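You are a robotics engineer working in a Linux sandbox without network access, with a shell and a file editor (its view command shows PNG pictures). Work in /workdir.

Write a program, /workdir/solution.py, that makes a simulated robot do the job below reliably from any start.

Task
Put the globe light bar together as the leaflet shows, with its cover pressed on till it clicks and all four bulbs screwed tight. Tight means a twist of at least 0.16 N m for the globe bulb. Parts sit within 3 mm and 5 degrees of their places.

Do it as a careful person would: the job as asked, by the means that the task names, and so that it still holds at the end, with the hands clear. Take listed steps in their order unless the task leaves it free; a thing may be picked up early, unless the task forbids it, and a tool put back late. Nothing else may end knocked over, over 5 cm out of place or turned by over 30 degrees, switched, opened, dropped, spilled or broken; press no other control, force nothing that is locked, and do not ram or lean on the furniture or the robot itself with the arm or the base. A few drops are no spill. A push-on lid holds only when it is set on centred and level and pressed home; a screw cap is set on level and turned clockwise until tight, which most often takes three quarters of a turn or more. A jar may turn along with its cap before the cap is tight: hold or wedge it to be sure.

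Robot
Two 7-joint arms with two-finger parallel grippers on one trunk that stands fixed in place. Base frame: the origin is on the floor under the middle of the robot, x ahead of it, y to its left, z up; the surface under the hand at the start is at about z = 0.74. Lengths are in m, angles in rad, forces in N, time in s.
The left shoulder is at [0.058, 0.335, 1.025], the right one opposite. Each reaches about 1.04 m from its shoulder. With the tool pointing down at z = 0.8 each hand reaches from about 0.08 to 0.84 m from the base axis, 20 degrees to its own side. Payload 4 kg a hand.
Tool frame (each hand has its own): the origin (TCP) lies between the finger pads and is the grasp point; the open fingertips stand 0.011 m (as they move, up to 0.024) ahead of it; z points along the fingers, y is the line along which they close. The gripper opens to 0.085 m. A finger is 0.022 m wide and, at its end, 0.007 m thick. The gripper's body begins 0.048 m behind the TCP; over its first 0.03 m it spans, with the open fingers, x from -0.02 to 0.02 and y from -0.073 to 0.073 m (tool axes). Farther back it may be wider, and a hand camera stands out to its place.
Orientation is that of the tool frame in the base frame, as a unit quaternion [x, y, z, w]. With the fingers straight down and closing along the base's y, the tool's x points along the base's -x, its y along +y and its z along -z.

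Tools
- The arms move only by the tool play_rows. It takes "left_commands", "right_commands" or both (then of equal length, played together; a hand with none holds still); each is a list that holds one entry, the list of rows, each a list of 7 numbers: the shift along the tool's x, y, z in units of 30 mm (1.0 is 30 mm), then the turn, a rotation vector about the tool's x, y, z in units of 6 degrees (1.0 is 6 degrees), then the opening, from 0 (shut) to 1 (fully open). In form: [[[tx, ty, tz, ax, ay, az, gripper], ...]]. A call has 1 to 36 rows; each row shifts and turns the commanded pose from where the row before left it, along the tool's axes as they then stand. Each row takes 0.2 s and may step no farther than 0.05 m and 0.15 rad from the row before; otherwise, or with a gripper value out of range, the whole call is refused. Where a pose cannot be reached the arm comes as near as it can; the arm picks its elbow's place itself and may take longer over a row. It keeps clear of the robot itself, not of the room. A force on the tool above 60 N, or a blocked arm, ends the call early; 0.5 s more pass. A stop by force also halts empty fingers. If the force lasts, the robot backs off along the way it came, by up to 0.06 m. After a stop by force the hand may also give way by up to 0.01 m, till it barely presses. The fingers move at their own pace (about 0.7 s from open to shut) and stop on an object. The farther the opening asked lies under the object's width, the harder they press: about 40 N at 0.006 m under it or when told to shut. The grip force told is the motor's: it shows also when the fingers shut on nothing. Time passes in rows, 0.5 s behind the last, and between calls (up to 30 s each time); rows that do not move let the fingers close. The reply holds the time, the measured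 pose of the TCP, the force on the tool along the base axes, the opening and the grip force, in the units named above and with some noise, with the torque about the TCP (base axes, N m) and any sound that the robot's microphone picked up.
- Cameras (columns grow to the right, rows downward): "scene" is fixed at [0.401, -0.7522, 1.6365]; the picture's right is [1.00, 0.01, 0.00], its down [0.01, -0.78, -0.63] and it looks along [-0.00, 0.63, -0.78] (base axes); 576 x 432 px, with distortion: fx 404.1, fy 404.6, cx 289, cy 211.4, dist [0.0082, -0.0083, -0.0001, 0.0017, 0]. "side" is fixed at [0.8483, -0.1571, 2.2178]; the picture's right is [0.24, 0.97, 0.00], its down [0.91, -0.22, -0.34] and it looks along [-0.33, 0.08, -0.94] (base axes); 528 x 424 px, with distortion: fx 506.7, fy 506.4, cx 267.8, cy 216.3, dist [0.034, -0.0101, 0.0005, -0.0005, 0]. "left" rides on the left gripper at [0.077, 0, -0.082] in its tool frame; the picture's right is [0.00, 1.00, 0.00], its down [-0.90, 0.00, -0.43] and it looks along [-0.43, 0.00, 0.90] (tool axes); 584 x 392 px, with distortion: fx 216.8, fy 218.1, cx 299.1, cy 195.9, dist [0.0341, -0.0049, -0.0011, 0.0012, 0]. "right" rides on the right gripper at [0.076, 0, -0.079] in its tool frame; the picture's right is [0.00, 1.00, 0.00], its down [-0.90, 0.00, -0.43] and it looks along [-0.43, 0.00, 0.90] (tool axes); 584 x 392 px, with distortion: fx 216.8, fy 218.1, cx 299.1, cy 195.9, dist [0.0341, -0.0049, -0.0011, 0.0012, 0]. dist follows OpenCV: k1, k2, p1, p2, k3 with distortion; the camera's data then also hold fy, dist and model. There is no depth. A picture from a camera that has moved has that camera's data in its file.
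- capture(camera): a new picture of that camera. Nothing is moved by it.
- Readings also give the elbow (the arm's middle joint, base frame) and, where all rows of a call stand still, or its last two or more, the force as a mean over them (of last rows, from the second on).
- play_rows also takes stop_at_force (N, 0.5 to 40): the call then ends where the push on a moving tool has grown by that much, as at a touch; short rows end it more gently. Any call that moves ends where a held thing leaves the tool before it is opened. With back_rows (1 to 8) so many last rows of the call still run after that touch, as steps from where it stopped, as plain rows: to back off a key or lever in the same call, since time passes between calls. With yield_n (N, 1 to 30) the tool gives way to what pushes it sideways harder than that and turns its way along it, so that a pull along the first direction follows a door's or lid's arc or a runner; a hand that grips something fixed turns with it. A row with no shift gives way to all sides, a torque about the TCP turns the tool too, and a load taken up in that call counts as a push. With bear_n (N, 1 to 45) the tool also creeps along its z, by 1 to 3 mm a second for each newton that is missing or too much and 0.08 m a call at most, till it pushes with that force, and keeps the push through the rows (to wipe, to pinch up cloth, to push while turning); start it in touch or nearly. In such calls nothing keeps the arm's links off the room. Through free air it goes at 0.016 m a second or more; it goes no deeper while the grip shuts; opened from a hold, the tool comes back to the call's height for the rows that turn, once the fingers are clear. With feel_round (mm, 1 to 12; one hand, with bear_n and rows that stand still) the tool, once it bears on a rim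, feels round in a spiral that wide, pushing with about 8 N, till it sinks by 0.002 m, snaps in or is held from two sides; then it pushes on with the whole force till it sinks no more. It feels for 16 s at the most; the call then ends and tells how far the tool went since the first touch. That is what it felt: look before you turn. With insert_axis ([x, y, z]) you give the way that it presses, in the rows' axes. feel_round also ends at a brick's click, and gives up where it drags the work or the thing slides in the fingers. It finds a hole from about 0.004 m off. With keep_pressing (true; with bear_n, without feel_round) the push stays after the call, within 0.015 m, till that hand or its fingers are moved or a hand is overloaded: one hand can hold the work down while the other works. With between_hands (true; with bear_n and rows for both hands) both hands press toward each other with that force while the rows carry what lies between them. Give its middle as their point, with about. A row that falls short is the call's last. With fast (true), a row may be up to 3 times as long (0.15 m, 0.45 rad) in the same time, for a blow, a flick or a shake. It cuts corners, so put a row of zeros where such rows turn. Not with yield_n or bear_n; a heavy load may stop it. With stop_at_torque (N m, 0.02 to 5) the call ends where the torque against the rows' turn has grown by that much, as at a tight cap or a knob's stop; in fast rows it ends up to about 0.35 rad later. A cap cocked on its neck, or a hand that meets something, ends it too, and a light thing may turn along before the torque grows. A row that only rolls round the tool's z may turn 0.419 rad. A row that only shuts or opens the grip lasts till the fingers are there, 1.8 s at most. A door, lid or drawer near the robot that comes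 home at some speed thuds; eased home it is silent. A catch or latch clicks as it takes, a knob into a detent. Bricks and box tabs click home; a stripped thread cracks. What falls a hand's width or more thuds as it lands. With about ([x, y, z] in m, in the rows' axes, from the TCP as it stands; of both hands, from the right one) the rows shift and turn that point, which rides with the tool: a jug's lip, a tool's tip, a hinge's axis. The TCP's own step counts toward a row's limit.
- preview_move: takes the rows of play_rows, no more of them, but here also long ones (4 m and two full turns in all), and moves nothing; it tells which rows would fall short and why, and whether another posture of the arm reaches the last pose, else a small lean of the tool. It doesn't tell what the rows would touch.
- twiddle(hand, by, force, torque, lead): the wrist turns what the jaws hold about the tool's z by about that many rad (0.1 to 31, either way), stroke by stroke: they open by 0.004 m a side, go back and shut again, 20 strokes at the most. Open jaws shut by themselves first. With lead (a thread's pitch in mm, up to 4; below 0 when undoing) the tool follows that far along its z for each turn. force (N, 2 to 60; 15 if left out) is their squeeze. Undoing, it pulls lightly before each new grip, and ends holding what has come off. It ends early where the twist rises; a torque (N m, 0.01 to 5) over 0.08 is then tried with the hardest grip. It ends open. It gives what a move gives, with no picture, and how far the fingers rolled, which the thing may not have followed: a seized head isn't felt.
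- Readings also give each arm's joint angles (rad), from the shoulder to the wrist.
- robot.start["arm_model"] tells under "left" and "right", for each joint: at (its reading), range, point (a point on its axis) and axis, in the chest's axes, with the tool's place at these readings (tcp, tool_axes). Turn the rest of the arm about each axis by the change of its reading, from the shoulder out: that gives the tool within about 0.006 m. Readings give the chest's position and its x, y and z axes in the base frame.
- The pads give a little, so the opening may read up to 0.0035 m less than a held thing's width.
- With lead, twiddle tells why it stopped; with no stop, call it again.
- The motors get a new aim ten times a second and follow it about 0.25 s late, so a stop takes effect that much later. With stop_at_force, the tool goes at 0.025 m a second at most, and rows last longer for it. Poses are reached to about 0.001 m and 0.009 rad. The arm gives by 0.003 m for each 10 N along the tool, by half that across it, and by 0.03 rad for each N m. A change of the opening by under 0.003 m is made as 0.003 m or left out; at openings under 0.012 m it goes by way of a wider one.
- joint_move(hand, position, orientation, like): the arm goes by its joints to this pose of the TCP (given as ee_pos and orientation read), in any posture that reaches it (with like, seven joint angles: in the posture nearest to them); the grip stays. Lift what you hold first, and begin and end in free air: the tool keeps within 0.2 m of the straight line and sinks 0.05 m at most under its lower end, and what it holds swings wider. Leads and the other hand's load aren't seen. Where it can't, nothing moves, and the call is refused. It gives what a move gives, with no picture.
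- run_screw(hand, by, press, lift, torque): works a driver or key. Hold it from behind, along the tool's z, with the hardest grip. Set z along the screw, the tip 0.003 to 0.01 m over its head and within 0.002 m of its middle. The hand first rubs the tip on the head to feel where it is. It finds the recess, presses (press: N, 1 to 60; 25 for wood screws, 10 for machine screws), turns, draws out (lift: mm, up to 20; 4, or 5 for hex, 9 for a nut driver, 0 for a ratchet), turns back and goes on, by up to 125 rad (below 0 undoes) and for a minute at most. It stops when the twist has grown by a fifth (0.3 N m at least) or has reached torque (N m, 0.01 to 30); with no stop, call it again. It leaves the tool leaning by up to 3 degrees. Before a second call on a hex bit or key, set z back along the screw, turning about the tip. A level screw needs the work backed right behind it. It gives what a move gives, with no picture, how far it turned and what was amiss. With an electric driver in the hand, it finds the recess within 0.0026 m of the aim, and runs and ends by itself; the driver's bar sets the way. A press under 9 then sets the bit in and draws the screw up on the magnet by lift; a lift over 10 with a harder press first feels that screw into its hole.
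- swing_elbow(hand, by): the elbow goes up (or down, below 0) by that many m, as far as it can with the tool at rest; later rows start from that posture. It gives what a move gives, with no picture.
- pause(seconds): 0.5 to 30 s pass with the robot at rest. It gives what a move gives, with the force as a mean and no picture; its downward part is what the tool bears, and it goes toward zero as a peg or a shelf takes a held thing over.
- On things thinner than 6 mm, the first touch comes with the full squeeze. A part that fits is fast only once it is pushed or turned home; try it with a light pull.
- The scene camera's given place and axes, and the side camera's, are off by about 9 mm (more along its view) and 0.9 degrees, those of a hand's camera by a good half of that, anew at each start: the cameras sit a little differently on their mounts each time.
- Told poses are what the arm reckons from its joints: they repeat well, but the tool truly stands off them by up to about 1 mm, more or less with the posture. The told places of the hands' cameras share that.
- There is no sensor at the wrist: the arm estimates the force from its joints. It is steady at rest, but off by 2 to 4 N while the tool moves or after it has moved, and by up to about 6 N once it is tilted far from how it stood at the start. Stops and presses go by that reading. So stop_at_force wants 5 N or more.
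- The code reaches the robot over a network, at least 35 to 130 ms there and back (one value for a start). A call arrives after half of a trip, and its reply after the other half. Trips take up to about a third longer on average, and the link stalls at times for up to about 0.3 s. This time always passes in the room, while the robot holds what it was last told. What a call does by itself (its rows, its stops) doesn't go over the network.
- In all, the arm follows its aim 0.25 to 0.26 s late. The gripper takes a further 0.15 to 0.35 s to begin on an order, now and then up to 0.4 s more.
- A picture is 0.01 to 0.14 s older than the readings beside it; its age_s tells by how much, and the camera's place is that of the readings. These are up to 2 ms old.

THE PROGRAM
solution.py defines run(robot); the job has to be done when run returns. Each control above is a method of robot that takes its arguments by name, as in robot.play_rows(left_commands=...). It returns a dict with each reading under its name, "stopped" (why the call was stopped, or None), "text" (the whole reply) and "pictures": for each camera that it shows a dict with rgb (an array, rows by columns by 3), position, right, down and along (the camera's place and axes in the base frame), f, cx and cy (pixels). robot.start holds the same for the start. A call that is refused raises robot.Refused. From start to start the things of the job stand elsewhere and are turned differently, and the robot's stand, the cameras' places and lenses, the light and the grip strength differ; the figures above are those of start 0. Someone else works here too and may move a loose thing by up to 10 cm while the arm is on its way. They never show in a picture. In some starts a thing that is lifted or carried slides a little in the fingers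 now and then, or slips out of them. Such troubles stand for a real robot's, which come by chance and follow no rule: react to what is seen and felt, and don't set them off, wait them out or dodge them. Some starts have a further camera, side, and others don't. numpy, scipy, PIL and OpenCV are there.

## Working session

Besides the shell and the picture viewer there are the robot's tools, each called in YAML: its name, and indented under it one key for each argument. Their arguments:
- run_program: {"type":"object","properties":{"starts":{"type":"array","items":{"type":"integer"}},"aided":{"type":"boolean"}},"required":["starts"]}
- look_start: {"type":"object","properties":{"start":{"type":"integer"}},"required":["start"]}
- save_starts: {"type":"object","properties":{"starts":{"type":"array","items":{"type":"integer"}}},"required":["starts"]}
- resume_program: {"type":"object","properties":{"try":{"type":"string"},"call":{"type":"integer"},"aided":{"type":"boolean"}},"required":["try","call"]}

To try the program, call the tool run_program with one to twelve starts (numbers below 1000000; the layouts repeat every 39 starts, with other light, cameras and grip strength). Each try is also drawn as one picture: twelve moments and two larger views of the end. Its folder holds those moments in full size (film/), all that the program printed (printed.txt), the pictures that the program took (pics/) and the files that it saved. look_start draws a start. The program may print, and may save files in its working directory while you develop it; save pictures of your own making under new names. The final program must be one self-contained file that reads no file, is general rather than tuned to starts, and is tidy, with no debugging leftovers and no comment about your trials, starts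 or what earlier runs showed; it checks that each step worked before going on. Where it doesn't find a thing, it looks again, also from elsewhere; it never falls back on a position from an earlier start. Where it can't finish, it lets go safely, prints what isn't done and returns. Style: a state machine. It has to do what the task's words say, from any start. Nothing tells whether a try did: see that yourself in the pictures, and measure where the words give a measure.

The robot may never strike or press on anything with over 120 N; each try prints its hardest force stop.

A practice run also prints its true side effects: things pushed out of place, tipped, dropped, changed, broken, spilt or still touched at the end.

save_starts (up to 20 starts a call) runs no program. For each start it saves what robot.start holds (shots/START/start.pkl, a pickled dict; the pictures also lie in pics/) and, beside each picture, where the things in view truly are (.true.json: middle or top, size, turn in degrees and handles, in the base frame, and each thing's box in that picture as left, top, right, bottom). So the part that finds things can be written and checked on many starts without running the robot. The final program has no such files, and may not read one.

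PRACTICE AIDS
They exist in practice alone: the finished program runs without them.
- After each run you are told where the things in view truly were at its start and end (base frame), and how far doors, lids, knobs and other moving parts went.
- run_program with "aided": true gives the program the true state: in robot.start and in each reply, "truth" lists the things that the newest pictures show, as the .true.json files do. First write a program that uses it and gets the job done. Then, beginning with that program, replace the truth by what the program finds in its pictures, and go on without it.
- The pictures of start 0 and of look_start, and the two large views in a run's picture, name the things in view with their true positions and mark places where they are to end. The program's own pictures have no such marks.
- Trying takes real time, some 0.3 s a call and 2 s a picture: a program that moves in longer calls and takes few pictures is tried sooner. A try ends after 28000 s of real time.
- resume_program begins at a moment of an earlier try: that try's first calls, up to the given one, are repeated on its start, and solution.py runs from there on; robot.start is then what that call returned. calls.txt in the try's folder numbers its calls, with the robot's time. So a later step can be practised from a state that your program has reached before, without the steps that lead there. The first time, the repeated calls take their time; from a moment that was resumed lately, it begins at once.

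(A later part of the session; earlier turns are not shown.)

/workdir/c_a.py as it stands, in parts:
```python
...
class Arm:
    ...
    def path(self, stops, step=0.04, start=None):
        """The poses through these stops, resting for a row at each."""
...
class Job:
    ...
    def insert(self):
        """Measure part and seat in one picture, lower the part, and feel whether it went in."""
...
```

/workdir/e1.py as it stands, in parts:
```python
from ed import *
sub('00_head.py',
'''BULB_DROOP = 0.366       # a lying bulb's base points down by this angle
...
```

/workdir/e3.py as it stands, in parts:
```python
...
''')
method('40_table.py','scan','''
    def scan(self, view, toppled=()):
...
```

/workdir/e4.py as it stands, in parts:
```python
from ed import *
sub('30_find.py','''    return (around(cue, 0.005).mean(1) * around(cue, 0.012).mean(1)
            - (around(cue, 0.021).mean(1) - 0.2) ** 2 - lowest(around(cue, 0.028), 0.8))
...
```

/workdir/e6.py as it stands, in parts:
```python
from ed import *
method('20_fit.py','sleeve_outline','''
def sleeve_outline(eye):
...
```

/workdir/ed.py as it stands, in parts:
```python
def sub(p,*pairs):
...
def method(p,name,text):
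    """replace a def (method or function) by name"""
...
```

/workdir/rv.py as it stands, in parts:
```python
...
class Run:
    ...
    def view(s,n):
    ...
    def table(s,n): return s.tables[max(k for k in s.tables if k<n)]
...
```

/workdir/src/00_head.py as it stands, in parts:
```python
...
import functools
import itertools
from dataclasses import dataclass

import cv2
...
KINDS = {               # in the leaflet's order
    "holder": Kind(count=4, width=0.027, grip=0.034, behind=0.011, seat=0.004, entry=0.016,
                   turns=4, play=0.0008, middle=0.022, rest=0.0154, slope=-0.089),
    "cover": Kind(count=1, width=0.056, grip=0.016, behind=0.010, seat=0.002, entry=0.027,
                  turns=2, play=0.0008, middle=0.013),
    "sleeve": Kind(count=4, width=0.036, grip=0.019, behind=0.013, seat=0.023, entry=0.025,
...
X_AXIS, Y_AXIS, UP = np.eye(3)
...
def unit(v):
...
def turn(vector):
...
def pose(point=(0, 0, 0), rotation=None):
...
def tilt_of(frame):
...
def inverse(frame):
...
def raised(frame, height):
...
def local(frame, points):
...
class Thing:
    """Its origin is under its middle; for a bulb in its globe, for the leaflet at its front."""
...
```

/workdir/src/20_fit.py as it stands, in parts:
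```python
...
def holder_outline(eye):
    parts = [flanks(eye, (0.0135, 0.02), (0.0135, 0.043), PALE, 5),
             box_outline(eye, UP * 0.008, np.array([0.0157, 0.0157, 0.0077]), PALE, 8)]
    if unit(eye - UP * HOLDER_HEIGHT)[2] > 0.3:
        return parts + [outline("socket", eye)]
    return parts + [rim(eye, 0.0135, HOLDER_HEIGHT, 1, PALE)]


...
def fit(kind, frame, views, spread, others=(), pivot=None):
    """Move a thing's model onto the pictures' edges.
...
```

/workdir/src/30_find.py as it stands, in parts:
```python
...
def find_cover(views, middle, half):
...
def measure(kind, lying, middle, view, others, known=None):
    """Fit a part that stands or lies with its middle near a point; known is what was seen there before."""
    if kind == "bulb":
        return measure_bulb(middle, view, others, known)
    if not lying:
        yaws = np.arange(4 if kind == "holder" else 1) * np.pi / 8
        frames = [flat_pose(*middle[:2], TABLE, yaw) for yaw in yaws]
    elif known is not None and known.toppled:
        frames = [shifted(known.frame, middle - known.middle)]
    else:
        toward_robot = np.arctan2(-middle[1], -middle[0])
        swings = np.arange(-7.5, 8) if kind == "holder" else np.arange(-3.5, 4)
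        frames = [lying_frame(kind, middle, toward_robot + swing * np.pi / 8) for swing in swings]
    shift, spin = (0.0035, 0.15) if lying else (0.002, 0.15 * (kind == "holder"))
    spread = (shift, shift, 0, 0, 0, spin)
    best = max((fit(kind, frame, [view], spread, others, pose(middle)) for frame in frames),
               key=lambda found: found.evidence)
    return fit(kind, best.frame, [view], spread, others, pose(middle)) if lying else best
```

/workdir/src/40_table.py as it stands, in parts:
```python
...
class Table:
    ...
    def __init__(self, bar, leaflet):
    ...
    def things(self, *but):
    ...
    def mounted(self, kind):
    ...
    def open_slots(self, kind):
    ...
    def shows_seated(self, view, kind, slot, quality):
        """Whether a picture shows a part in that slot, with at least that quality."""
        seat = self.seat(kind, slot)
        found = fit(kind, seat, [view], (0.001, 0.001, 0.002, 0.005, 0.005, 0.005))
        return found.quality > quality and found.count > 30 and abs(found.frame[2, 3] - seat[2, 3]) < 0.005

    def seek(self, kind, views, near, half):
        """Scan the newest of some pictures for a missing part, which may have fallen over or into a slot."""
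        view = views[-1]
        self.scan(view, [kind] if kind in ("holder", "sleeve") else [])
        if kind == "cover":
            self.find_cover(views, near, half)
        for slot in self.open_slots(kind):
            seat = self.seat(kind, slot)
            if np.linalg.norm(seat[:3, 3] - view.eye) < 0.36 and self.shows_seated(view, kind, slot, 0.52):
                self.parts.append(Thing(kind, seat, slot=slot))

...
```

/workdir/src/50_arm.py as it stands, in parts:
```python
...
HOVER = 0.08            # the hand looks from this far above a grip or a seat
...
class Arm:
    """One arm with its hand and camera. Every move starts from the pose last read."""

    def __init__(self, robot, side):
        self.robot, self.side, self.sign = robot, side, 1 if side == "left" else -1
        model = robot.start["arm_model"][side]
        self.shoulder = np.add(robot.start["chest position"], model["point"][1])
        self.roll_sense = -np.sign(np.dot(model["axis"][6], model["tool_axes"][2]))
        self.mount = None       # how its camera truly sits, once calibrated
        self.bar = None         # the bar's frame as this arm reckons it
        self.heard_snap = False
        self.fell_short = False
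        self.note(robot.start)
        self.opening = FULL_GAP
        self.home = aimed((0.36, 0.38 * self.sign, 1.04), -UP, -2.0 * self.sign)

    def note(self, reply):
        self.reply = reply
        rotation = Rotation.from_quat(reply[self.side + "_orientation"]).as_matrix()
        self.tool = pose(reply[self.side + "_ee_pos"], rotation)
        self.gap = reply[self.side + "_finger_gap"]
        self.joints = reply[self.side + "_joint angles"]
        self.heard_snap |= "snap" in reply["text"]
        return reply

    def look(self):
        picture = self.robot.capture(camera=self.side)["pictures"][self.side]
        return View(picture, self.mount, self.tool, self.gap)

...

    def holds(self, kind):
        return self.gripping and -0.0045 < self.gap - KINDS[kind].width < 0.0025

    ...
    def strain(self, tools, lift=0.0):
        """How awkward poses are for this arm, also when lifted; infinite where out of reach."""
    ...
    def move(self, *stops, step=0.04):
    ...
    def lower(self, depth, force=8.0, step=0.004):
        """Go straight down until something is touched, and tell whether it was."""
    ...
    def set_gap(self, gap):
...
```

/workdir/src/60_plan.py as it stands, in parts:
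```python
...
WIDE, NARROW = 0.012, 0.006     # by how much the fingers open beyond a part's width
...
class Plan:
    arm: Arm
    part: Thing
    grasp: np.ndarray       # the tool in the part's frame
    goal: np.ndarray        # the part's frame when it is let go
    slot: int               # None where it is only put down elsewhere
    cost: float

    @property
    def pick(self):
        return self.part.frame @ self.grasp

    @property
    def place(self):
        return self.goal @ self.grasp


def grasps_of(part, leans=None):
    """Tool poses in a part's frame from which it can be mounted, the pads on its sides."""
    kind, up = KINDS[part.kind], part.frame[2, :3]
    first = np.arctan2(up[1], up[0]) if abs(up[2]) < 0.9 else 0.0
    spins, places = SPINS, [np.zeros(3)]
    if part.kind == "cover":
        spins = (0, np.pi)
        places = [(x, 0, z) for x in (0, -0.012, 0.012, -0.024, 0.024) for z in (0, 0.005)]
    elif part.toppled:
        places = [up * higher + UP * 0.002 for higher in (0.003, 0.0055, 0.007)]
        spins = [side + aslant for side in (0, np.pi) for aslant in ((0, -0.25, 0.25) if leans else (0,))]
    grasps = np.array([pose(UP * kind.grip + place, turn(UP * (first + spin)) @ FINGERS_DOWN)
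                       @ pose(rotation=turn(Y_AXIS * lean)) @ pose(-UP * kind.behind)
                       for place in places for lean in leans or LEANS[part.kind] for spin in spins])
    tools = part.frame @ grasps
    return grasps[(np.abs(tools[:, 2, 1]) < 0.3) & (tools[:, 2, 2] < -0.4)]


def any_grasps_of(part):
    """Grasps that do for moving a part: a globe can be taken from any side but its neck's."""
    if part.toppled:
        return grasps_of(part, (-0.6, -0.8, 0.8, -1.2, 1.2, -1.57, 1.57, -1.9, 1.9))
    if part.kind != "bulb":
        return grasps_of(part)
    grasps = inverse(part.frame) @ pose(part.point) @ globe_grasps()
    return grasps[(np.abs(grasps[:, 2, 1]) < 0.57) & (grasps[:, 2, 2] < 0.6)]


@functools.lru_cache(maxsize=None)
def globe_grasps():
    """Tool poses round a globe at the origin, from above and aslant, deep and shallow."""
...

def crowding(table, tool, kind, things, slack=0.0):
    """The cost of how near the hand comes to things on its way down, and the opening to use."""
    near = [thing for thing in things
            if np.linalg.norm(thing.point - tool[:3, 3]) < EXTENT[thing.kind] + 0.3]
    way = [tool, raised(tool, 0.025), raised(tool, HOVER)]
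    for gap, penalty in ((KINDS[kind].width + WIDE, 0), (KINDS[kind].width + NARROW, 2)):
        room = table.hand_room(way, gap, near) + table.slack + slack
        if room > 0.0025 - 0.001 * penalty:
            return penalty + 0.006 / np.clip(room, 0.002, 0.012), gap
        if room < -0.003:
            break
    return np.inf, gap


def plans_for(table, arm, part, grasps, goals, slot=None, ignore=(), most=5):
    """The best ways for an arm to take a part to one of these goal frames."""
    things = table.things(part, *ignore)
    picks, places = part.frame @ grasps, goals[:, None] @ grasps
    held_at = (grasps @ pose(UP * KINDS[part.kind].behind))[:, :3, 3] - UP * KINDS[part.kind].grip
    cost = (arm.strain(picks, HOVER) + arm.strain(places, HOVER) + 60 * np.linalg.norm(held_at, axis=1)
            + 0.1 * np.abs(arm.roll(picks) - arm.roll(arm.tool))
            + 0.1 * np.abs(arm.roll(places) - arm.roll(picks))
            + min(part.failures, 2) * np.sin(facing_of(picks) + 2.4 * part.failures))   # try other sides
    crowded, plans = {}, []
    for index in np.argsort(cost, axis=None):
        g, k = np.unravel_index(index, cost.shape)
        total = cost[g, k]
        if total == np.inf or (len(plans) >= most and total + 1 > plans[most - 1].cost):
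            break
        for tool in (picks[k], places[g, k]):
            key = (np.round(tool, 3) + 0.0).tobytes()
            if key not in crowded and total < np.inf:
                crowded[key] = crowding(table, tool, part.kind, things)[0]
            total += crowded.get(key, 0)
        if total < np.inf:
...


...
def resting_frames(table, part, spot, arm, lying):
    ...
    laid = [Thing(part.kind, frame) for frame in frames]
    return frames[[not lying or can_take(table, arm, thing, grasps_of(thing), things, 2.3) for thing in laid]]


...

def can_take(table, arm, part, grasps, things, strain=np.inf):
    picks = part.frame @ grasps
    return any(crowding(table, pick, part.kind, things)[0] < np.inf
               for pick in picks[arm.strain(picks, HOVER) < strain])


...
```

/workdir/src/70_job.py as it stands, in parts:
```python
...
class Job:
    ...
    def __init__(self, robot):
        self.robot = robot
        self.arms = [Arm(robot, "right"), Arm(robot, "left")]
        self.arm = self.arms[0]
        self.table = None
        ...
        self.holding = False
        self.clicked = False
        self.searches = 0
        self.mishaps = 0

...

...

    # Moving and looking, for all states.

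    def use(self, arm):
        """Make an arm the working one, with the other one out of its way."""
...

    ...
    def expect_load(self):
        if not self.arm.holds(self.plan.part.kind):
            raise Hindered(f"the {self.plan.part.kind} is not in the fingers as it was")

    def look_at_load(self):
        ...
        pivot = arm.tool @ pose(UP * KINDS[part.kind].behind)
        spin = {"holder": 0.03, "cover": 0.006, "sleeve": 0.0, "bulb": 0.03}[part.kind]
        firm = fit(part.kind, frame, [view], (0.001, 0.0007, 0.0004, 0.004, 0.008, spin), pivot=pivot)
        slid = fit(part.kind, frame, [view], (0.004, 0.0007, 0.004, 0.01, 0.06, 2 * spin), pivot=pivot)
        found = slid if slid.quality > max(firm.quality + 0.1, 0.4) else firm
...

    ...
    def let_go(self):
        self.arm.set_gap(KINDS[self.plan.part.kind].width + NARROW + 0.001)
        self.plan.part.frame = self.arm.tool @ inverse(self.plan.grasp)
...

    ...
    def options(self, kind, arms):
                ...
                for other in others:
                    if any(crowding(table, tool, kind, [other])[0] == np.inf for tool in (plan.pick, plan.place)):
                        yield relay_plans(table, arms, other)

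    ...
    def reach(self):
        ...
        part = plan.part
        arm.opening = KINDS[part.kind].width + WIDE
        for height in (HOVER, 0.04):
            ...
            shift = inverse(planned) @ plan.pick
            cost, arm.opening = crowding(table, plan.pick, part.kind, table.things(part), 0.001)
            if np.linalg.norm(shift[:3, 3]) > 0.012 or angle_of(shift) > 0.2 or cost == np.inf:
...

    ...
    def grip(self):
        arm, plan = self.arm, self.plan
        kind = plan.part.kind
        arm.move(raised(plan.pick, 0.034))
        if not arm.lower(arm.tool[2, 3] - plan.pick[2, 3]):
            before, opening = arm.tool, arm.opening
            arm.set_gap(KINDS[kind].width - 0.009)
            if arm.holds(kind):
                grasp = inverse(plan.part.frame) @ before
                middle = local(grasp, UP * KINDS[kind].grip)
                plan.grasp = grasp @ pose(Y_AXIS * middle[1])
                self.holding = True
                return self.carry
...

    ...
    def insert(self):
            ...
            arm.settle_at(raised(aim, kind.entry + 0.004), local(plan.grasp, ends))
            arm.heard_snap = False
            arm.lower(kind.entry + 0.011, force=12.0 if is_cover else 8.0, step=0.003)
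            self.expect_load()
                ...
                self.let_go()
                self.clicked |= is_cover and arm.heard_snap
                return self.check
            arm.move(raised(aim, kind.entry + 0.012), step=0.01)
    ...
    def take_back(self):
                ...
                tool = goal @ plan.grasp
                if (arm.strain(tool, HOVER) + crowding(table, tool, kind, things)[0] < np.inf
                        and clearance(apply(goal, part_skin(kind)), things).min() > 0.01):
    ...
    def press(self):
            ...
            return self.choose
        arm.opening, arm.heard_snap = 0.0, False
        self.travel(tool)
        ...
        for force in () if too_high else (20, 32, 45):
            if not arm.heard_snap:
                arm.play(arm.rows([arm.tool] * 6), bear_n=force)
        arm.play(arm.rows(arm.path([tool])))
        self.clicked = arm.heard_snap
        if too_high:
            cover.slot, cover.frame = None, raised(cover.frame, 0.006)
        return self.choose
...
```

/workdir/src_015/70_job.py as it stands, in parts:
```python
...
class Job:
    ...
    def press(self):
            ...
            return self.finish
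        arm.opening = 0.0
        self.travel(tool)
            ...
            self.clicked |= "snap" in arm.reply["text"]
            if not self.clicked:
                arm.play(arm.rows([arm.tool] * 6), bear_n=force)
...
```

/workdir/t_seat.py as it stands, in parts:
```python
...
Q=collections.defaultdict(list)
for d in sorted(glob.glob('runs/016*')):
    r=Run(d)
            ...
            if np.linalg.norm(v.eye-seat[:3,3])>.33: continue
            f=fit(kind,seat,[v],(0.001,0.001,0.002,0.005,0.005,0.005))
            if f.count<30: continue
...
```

View /workdir/v/m2.png

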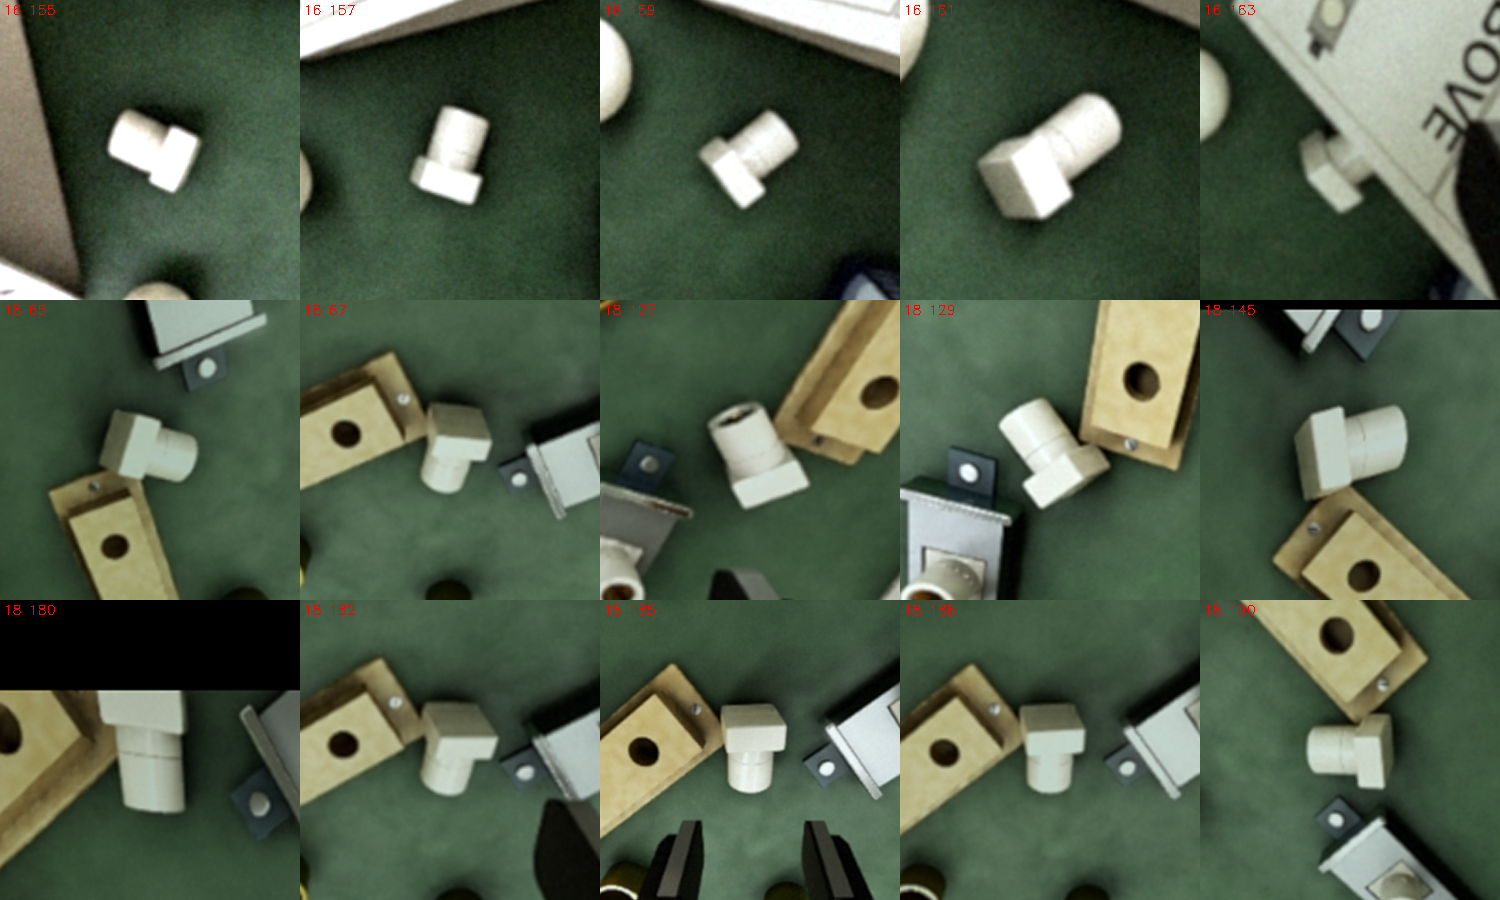

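```bash
cd /workdir && awk '/== choose #72/,/== reach #89/' runs/019_start19/log.txt | cut -c1-230; grep -m3 "loose:" runs/019_start19/log.txt | cut -c1-200; python3 - <<'E'
import sys; sys.path.insert(0,'/workdir')
from rv import *
r=Run('019_start19')
for n in r.looks:
    if n>95: break
    T=r.extra[n]; T=T['things'] if isinstance(T,dict) else T
    print(n,[t['centre'] for t in T if 'bulb' in t['name'] and t['centre'][1]<-.2 ],end='; ')
E
```

```text
   loose: c 647 12; h 483 -291; b 440 -147; s 449 52; h 419 110; b 379 -257; b 422 238; s 370 12; h 457 387; h 487 -369; s 668 465; s 366 434; b 369 356
   loose: c 647 12; h 483 -291; b 440 -147; s 449 52; h 419 110; b 379 -257; b 422 239; s 370 12; h 487 -369; s 668 465; s 366 435; b 369 356
   loose: c 647 12; h 483 -291; b 440 -147; s 449 52; b 379 -257; b 422 239; s 371 12; h 487 -369; s 668 465; s 366 435; b 369 356
3 [[0.372, -0.269, 0.76]]; 5 [[0.372, -0.269, 0.76]]; 7 [[0.372, -0.269, 0.76]]; 9 [[0.372, -0.269, 0.76]]; 11 [[0.372, -0.269, 0.76]]; 13 [[0.372, -0.269, 0.76]]; 15 [[0.372, -0.269, 0.76]]; 18 [[0.372, -0.269, 0.76]]; 20 [[0.372, -0.269, 0.76]]; 22 [[0.372, -0.269, 0.76]]; 24 [[0.372, -0.269, 0.76]]; 26 [[0.372, -0.269, 0.76]]; 28 [[0.372, -0.269, 0.76]]; 30 [[0.372, -0.269, 0.76]]; 33 [[0.372, -0.269, 0.76]]; 35 [[0.372, -0.269, 0.76]]; 40 [[0.372, -0.269, 0.76]]; 43 [[0.372, -0.269, 0.76]]; 51 [[0.372, -0.269, 0.76]]; 54 [[0.372, -0.269, 0.76]]; 56 [[0.372, -0.269, 0.76]]; 61 [[0.372, -0.269, 0.76]]; 64 [[0.372, -0.269, 0.76]]; 71 [[0.372, -0.269, 0.76]]; 75 [[0.372, -0.269, 0.76]]; 77 [[0.372, -0.269, 0.76]]; 86 [[-0.162, -0.437, 0.02]]; 88 [[-0.162, -0.437, 0.02]]; 91 [[-0.162, -0.437, 0.02]]; 93 [[-0.162, -0.437, 0.02]]; 
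```

```bash
cd /workdir && awk '/== reach #73/,/== reach #89/' runs/019_start19/log.txt | cut -c1-200; python3 - <<'E'
import sys; sys.path.insert(0,'/workdir')
from rv import *
r=Run('019_start19')
for n in (77,86,88):
    T=r.extra[n]; T=T['things'] if isinstance(T,dict) else T
    print(n,[(t['centre'],t['tilt']) for t in T if 'holder' in t['name'] and t['centre'][1]<-.2 ],end='; ')
E
```

```text
== reach #73 real 149 right holder 482.6 -291.0 740.0 y29.3 t0.0 slot 3 cost 1.6 goal 537.8 -92.6 744.0 y-0.0 t0.0
   #74 r play11 t129 1.5s 482.4 -290.7 864.3 f134 t0 F [-0.5, 0.2, 2.2] gap 39.7 J [0.304, 0.827, 1.967]   
   #75 capture right
   #76 r play2 t131 0.7s 482.7 -290.7 825.1 f134 t0 F [-1.0, 0.3, 2.4] gap 39.7 J [0.342, 0.71, 1.93]   
   #77 capture right
== grip #77 real 153
   #78 r play2 t132 0.7s 483.1 -290.9 819.2 f134 t0 F [-0.5, 0.6, 2.2] gap 39.7 J [0.354, 0.7, 1.915]   
   #79 r play9 t134 1.3s 482.6 -290.7 784.8 f134 t0 F [0.1, -0.1, 2.6] gap 39.7 J [0.396, 0.609, 1.88] {'stop_at_force': 8.0}  
   #80 r play1 t136 1.5s 482.6 -290.7 785.1 f134 t0 F [0.1, -0.2, 2.7] gap 26.9 J [0.396, 0.609, 1.88]   
== inject #80
   #81 r play11 t139 4.1s 483.1 -290.6 846.3 f134 t34 F [0.0, -0.2, 2.2] gap 26.9 J [0.047, 1.321, 2.306]   
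   #82 r play1 t140 1.1s 483.1 -290.7 846.3 f134 t34 F [0.0, -0.1, 2.7] gap 38.7 J [0.047, 1.321, 2.306]   
== recover #82 real 162
   #83 r play3 t141 0.9s 482.5 -290.5 890.0 f134 t34 F [-1.0, 0.5, 1.7] gap 38.7 J [0.01, 1.407, 2.299]  heard: thud, thud 
== look_round #83 real 163
   #84 r play3 t142 0.8s 482.8 -290.5 929.8 f134 t34 F [-0.7, 1.2, 1.4] gap 38.7 J [-0.01, 1.496, 2.279]   
   #85 r play8 t145 1.6s 465.0 -272.2 939.4 f134 t0 F [0.0, 0.2, 1.4] gap 84.8 J [0.255, 1.023, 1.95]   
   #86 capture right
      fit shows_seated holder q0.13 n112 d -0.3 -0.7 -0.4 r [ 0. -0.  0.]
   #87 r play13 t150 2.6s 465.7 -272.5 939.7 f48 t0 F [-0.8, 0.7, 2.0] gap 84.8 J [0.084, 0.998, 0.62]   
   #88 capture right
      fit shows_seated holder q0.00 n0 d 0.0 0.0 0.0 r [ 0. -0.  0.]
      fit shows_seated holder q0.00 n0 d 0.0 0.0 0.0 r [ 0. -0.  0.]
== choose #88 real 175
   loose: c 647 12; b 441 -148; s 449 52; b 422 239; s 371 12; h 487 -370; s 668 465; s 366 435; b 369 356; h 432 -337
   #89 preview 1.9s every row is in reach
== reach #89 real 177 right holder 431.7 -337.2 740.0 y67.4 t0.0 slot 3 cost 1.5 goal 538.3 -91.4 744.0 y89.9 t0.0
77 [([0.483, -0.292, 0.762], 0), ([0.487, -0.371, 0.762], 0)]; 86 [([0.432, -0.338, 0.762], 0), ([0.487, -0.371, 0.762], 0)]; 88 [([0.432, -0.338, 0.762], 0), ([0.487, -0.371, 0.762], 0)]; 
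```

```bash
cd /workdir && python3 - <<'E'
from ed import *
sub('00_head.py','import itertools\n','import itertools\nimport re\n')
P='60_plan.py'
sub(P,'''    @property
    def pick(self):
''','''    @property
    def width(self):
        return width_of(self.part.kind, self.grasp)

    @property
    def pick(self):
''','''def grasps_of(part, leans=None):
''','''def width_of(kind, grasp):
    """What the pads span: a part's length where they are on its ends, else its width."""
    on_ends = kind != "bulb" and abs(grasp[2, 1]) > 0.7
    return 2 * KINDS[kind].middle if on_ends else KINDS[kind].width


def grasps_of(part, leans=None):
''','''        return grasps_of(part, (-0.6, -0.8, 0.8, -1.2, 1.2, -1.57, 1.57, -1.9, 1.9))
''','''        by_sides = grasps_of(part, (-0.6, -0.8, 0.8, -1.2, 1.2, -1.57, 1.57, -1.9, 1.9))
        return np.concatenate([by_sides, end_grasps(part)])
''','''@functools.lru_cache(maxsize=None)
def globe_grasps():''','''def end_grasps(part):
    """Tool poses in a toppled part's frame with the pads on its two ends."""
    kind, up = KINDS[part.kind], unit(part.frame[2, :3] * (1, 1, 0))
    plumb = pose(UP * kind.middle + 0.005 * up, np.column_stack([np.cross(up, UP), UP, -up]))
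    return np.array([plumb @ pose(rotation=turn(UP * spin) @ turn(Y_AXIS * lean)) @ pose(-UP * kind.behind)
                     for spin in (0, np.pi) for lean in (0, -0.3, 0.3, -0.6, 0.6)])


@functools.lru_cache(maxsize=None)
def globe_grasps():''',
'def crowding(table, tool, kind, things, slack=0.0):','def crowding(table, tool, width, things, slack=0.0):',
'((KINDS[kind].width + WIDE, 0), (KINDS[kind].width + NARROW, 2))','((width + WIDE, 0), (width + NARROW, 2))',
'crowded[key] = crowding(table, tool, part.kind, things)[0]','crowded[key] = crowding(table, tool, width_of(part.kind, grasps[k]), things)[0]')
method(P,'can_take','''
def can_take(table, arm, part, grasps, things, strain=np.inf):
    return any(crowding(table, part.frame @ grasp, width_of(part.kind, grasp), things)[0] < np.inf
               for grasp in grasps[arm.strain(part.frame @ grasps, HOVER) < strain])
''')
P='50_arm.py'
sub(P,'''    def __init__(self, robot, side):
''','''    def __init__(self, robot, side, sounds):
''','''        self.heard_snap = False
        self.fell_short''','''        self.sounds = sounds    # the snaps and pops heard so far, shared by both arms
        self.fell_short''',
'''        self.heard_snap |= "snap" in reply["text"]
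        return reply
''','''        return self.listen(reply)

    def listen(self, reply):
        self.sounds += re.findall(r"\\b(?:snap|pop)\\b", reply["text"])
        return reply
''','self.robot.capture(camera=self.side)["pictures"]','self.listen(self.robot.capture(camera=self.side))["pictures"]',
'''    def holds(self, kind):
        return self.gripping and -0.0045 < self.gap - KINDS[kind].width < 0.0025''','''    def holds(self, width):
        return self.gripping and -0.0045 < self.gap - width < 0.0025''')
P='70_job.py'
sub(P,'''        self.arms = [Arm(robot, "right"), Arm(robot, "left")]
''','''        self.sounds = []
        self.arms = [Arm(robot, side, self.sounds) for side in ("right", "left")]
''','''        self.clicked = False
''','','''    # Moving and looking, for all states.

''','''    @property
    def clicked(self):
        """The cover snaps as it goes home, and pops if it comes loose again."""
        return self.sounds[-1:] == ["snap"]

    # Moving and looking, for all states.

''',
'self.arm.holds(self.plan.part.kind)','self.arm.holds(self.plan.width)',
'self.arm.set_gap(KINDS[self.plan.part.kind].width + NARROW','self.arm.set_gap(self.plan.width + NARROW',
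'any(crowding(table, tool, kind, [other])[0] == np.inf for tool in (plan.pick, plan.place)):','''any(crowding(table, tool, plan.width, [other])[0] == np.inf
                           for tool in (plan.pick, plan.place)):''',
'arm.opening = KINDS[part.kind].width + WIDE','arm.opening = plan.width + WIDE',
'crowding(table, plan.pick, part.kind, table.things(part), 0.001)','crowding(table, plan.pick, plan.width, table.things(part), 0.001)',
'''        kind = plan.part.kind
        arm.move(raised(plan.pick, 0.034))''','''        arm.move(raised(plan.pick, 0.034))''',
'''KINDS[kind].width - 0.009)
            if arm.holds(kind):
                grasp = inverse(plan.part.frame) @ before
                middle = local(grasp, UP * KINDS[kind].grip)
                plan.grasp = grasp @ pose(Y_AXIS * middle[1])
''','''plan.width - 0.009)
            if arm.holds(plan.width):
                centred = before @ pose(Y_AXIS * local(before, plan.part.middle)[1])
                plan.grasp = inverse(plan.part.frame) @ centred
''',
'''            arm.heard_snap = False
            arm.lower(kind.entry''','''            arm.lower(kind.entry''',
'''                self.clicked |= is_cover and arm.heard_snap
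''','',
'crowding(table, tool, kind, things)[0] < np.inf','crowding(table, tool, plan.width, things)[0] < np.inf',
'arm.opening, arm.heard_snap = 0.0, False','arm.opening = 0.0',
'if not arm.heard_snap:','if not self.clicked:',
'''        self.clicked = arm.heard_snap
        if too_high:
''','''        if self.clicked:
            cover.failures = 0
        elif too_high and not table.mounted("sleeve"):
''',
'''{"holder": 0.03, "cover": 0.006, "sleeve": 0.0, "bulb": 0.03}[part.kind]''','''{"holder": 0.08, "cover": 0.006, "sleeve": 0.0, "bulb": 0.03}[part.kind]''',
'0.01, 0.06, 2 * spin)','0.01, 0.08, 1.5 * spin)')
sub('20_fit.py',"PALE, 8)]\n    if unit(eye - UP * HOLDER","PALE, 14)]\n    if unit(eye - UP * HOLDER")
sub('40_table.py','''        if kind == "cover":
            self.find_cover(views, near, half)
        for slot in self.open_slots(kind):
            seat = self.seat(kind, slot)
            if np.linalg.norm(seat[:3, 3] - view.eye) < 0.36 and self.shows_seated(view, kind, slot, 0.52):
''','''        if kind == "cover" and self.find_cover(views, near, half):
            return
        quality = 0.64 if kind == "cover" else 0.52     # the filled bar has much the cover's edges
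        for slot in self.open_slots(kind):
            seat = self.seat(kind, slot)
            if np.linalg.norm(seat[:3, 3] - view.eye) < 0.36 and self.shows_seated(view, kind, slot, quality):
''',
'found = fit(kind, seat, [view], (0.001, 0.001, 0.002, 0.005, 0.005, 0.005))','found = fit(kind, seat, [view], (0.001, 0.001, 0.002, 0.005, 0.005, 0.005), [self.bar])')
sub('30_find.py','''    return fit(kind, best.frame, [view], spread, others, pose(middle)) if lying else best
''','''    if not lying:
        return best
    flat = fit(kind, best.frame, [view], spread, others, pose(middle))
    propped = fit(kind, flat.frame, [view], (0.002, 0.002, 0.002, 0.1, 0.1, 0.05), others, pose(middle))
    return propped if propped.quality > flat.quality + 0.1 else flat
''')
E
python3 build.py; sed -i 's/f=fit(kind,seat,\[v\],(0.001,0.001,0.002,0.005,0.005,0.005))/f=fit(kind,seat,[v],(0.001,0.001,0.002,0.005,0.005,0.005),[t.bar])/; s/runs\/016\*/runs\/01[69]*/' t_seat.py; python3 t_seat.py; cat > t_v.py <<'E'
from rv import *
r=Run('019_start18'); p=np.array((.63,.134,.757))
for n in (65,67,127,129,145,182,185,188,190):
    v=r.view(n); m=measure('holder',True,p*(1,1,0)+UP*.7554,v,r.things(n)[:4]); t=Thing('holder',m.frame)
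    print(n,'q%.2f'%m.quality,(1e3*(t.middle-p)).round(1),np.degrees(tilt_of(m.frame)).round())
E
python3 t_v.py
```

```text
('bulb', False) 92 [0.03 0.04 0.1  0.16 0.21 0.26 0.36]
('bulb', True) 72 [0.52 0.59 0.66 0.74 0.81 0.88 0.92]
('cover', False) 1 [0.41 0.41 0.41 0.41 0.41 0.41 0.41]
('cover', True) 19 [0.54 0.56 0.68 0.69 0.71 0.76 0.77]
('holder', False) 103 [0.04 0.08 0.13 0.18 0.23 0.34 0.51]
('holder', True) 89 [0.54 0.6  0.7  0.76 0.79 0.83 0.86]
('sleeve', False) 84 [0.05 0.09 0.12 0.15 0.22 0.28 0.43]
('sleeve', True) 79 [0.41 0.44 0.5  0.54 0.58 0.63 0.7 ]
65 q0.73 [ 0.1 -0.4 -1. ] 99.0
67 q0.76 [-0.4 -0.2 -1.2] 98.0
127 q0.65 [ 1.8 -1.2 -1.6] 95.0
129 q0.72 [-0.3 -0.7 -0.8] 97.0
145 q0.48 [-0.8 -0.9 -1.6] 95.0
182 q0.71 [-0.3 -0.6 -1. ] 98.0
185 q0.51 [-0.7 -1.2 -1.6] 95.0
188 q0.70 [ 0.  -0.1 -1.2] 98.0
190 q0.67 [-0.2 -0.6 -1.1] 100.0
```

```bash
cd /workdir && ls && wc -l src/*.py && cat build.py ed.py
```

```text
__pycache__
ba0.py
bars.pkl
brief.py
build.py
bulbs.pkl
c0.npy
c_a.py
c_b.py
c_c.py
cam.py
core.py
core16.py
core_old.py
dev.py
e1.py
e2.py
e3.py
e4.py
e5.py
e6.py
ed.py
edge.py
log.txt
logi.py
logx.py
meas.py
mont.py
pics
plotlay.py
runs
rv.py
shots
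solution.py
src
src_014
src_015
src_016
start0
t_bar.py
t_bulb.py
t_bulbs.py
t_err.py
t_geo.py
t_geo2.py
t_h2.py
t_hand.py
t_leaf.py
t_load.py
t_ly.py
t_maps.py
t_parts.py
t_plan.py
t_plan2.py
t_plan3.py
t_seat.py
t_sees.py
t_slid.py
t_sz.py
t_sz2.py
t_top.py
t_top2.py
t_up.py
t_v.py
t_yaw.py
tab.py
v
x_close.py
  271 src/00_head.py
   95 src/10_view.py
  279 src/20_fit.py
  210 src/30_find.py
  152 src/40_table.py
  189 src/50_arm.py
  263 src/60_plan.py
  543 src/70_job.py
 2002 total
import glob,sys
src=''.join(open(f).read() for f in sorted(glob.glob('/workdir/src/*.py')))
open('/workdir/core.py','w').write(src)
if len(sys.argv)>1:
    if sys.argv[1]=='final': open('/workdir/solution.py','w').write(src.rstrip()+'\n')
    else: open('/workdir/solution.py','w').write(src+'\n'+open(sys.argv[1]).read())
def sub(p,*pairs):
    p='/workdir/src/'+p; s=open(p).read()
    for a,b in zip(pairs[::2],pairs[1::2]):
        assert s.count(a)==1,(p,a,s.count(a)); s=s.replace(a,b)
    open(p,'w').write(s)
def method(p,name,text):
    """replace a def (method or function) by name"""
    import re
    p='/workdir/src/'+p; s=open(p).read()
    m=re.search(r'^( *)def %s\('%name,s,re.M); ind=m.group(1)
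    e=re.search(r'\n+(?=^ {0,%d}[^ \n)])|\n+\Z'%len(ind),s[m.end():],re.M)
    s=s[:m.start()]+text.strip('\n')+s[m.end()+e.start():]
    open(p,'w').write(s)
```

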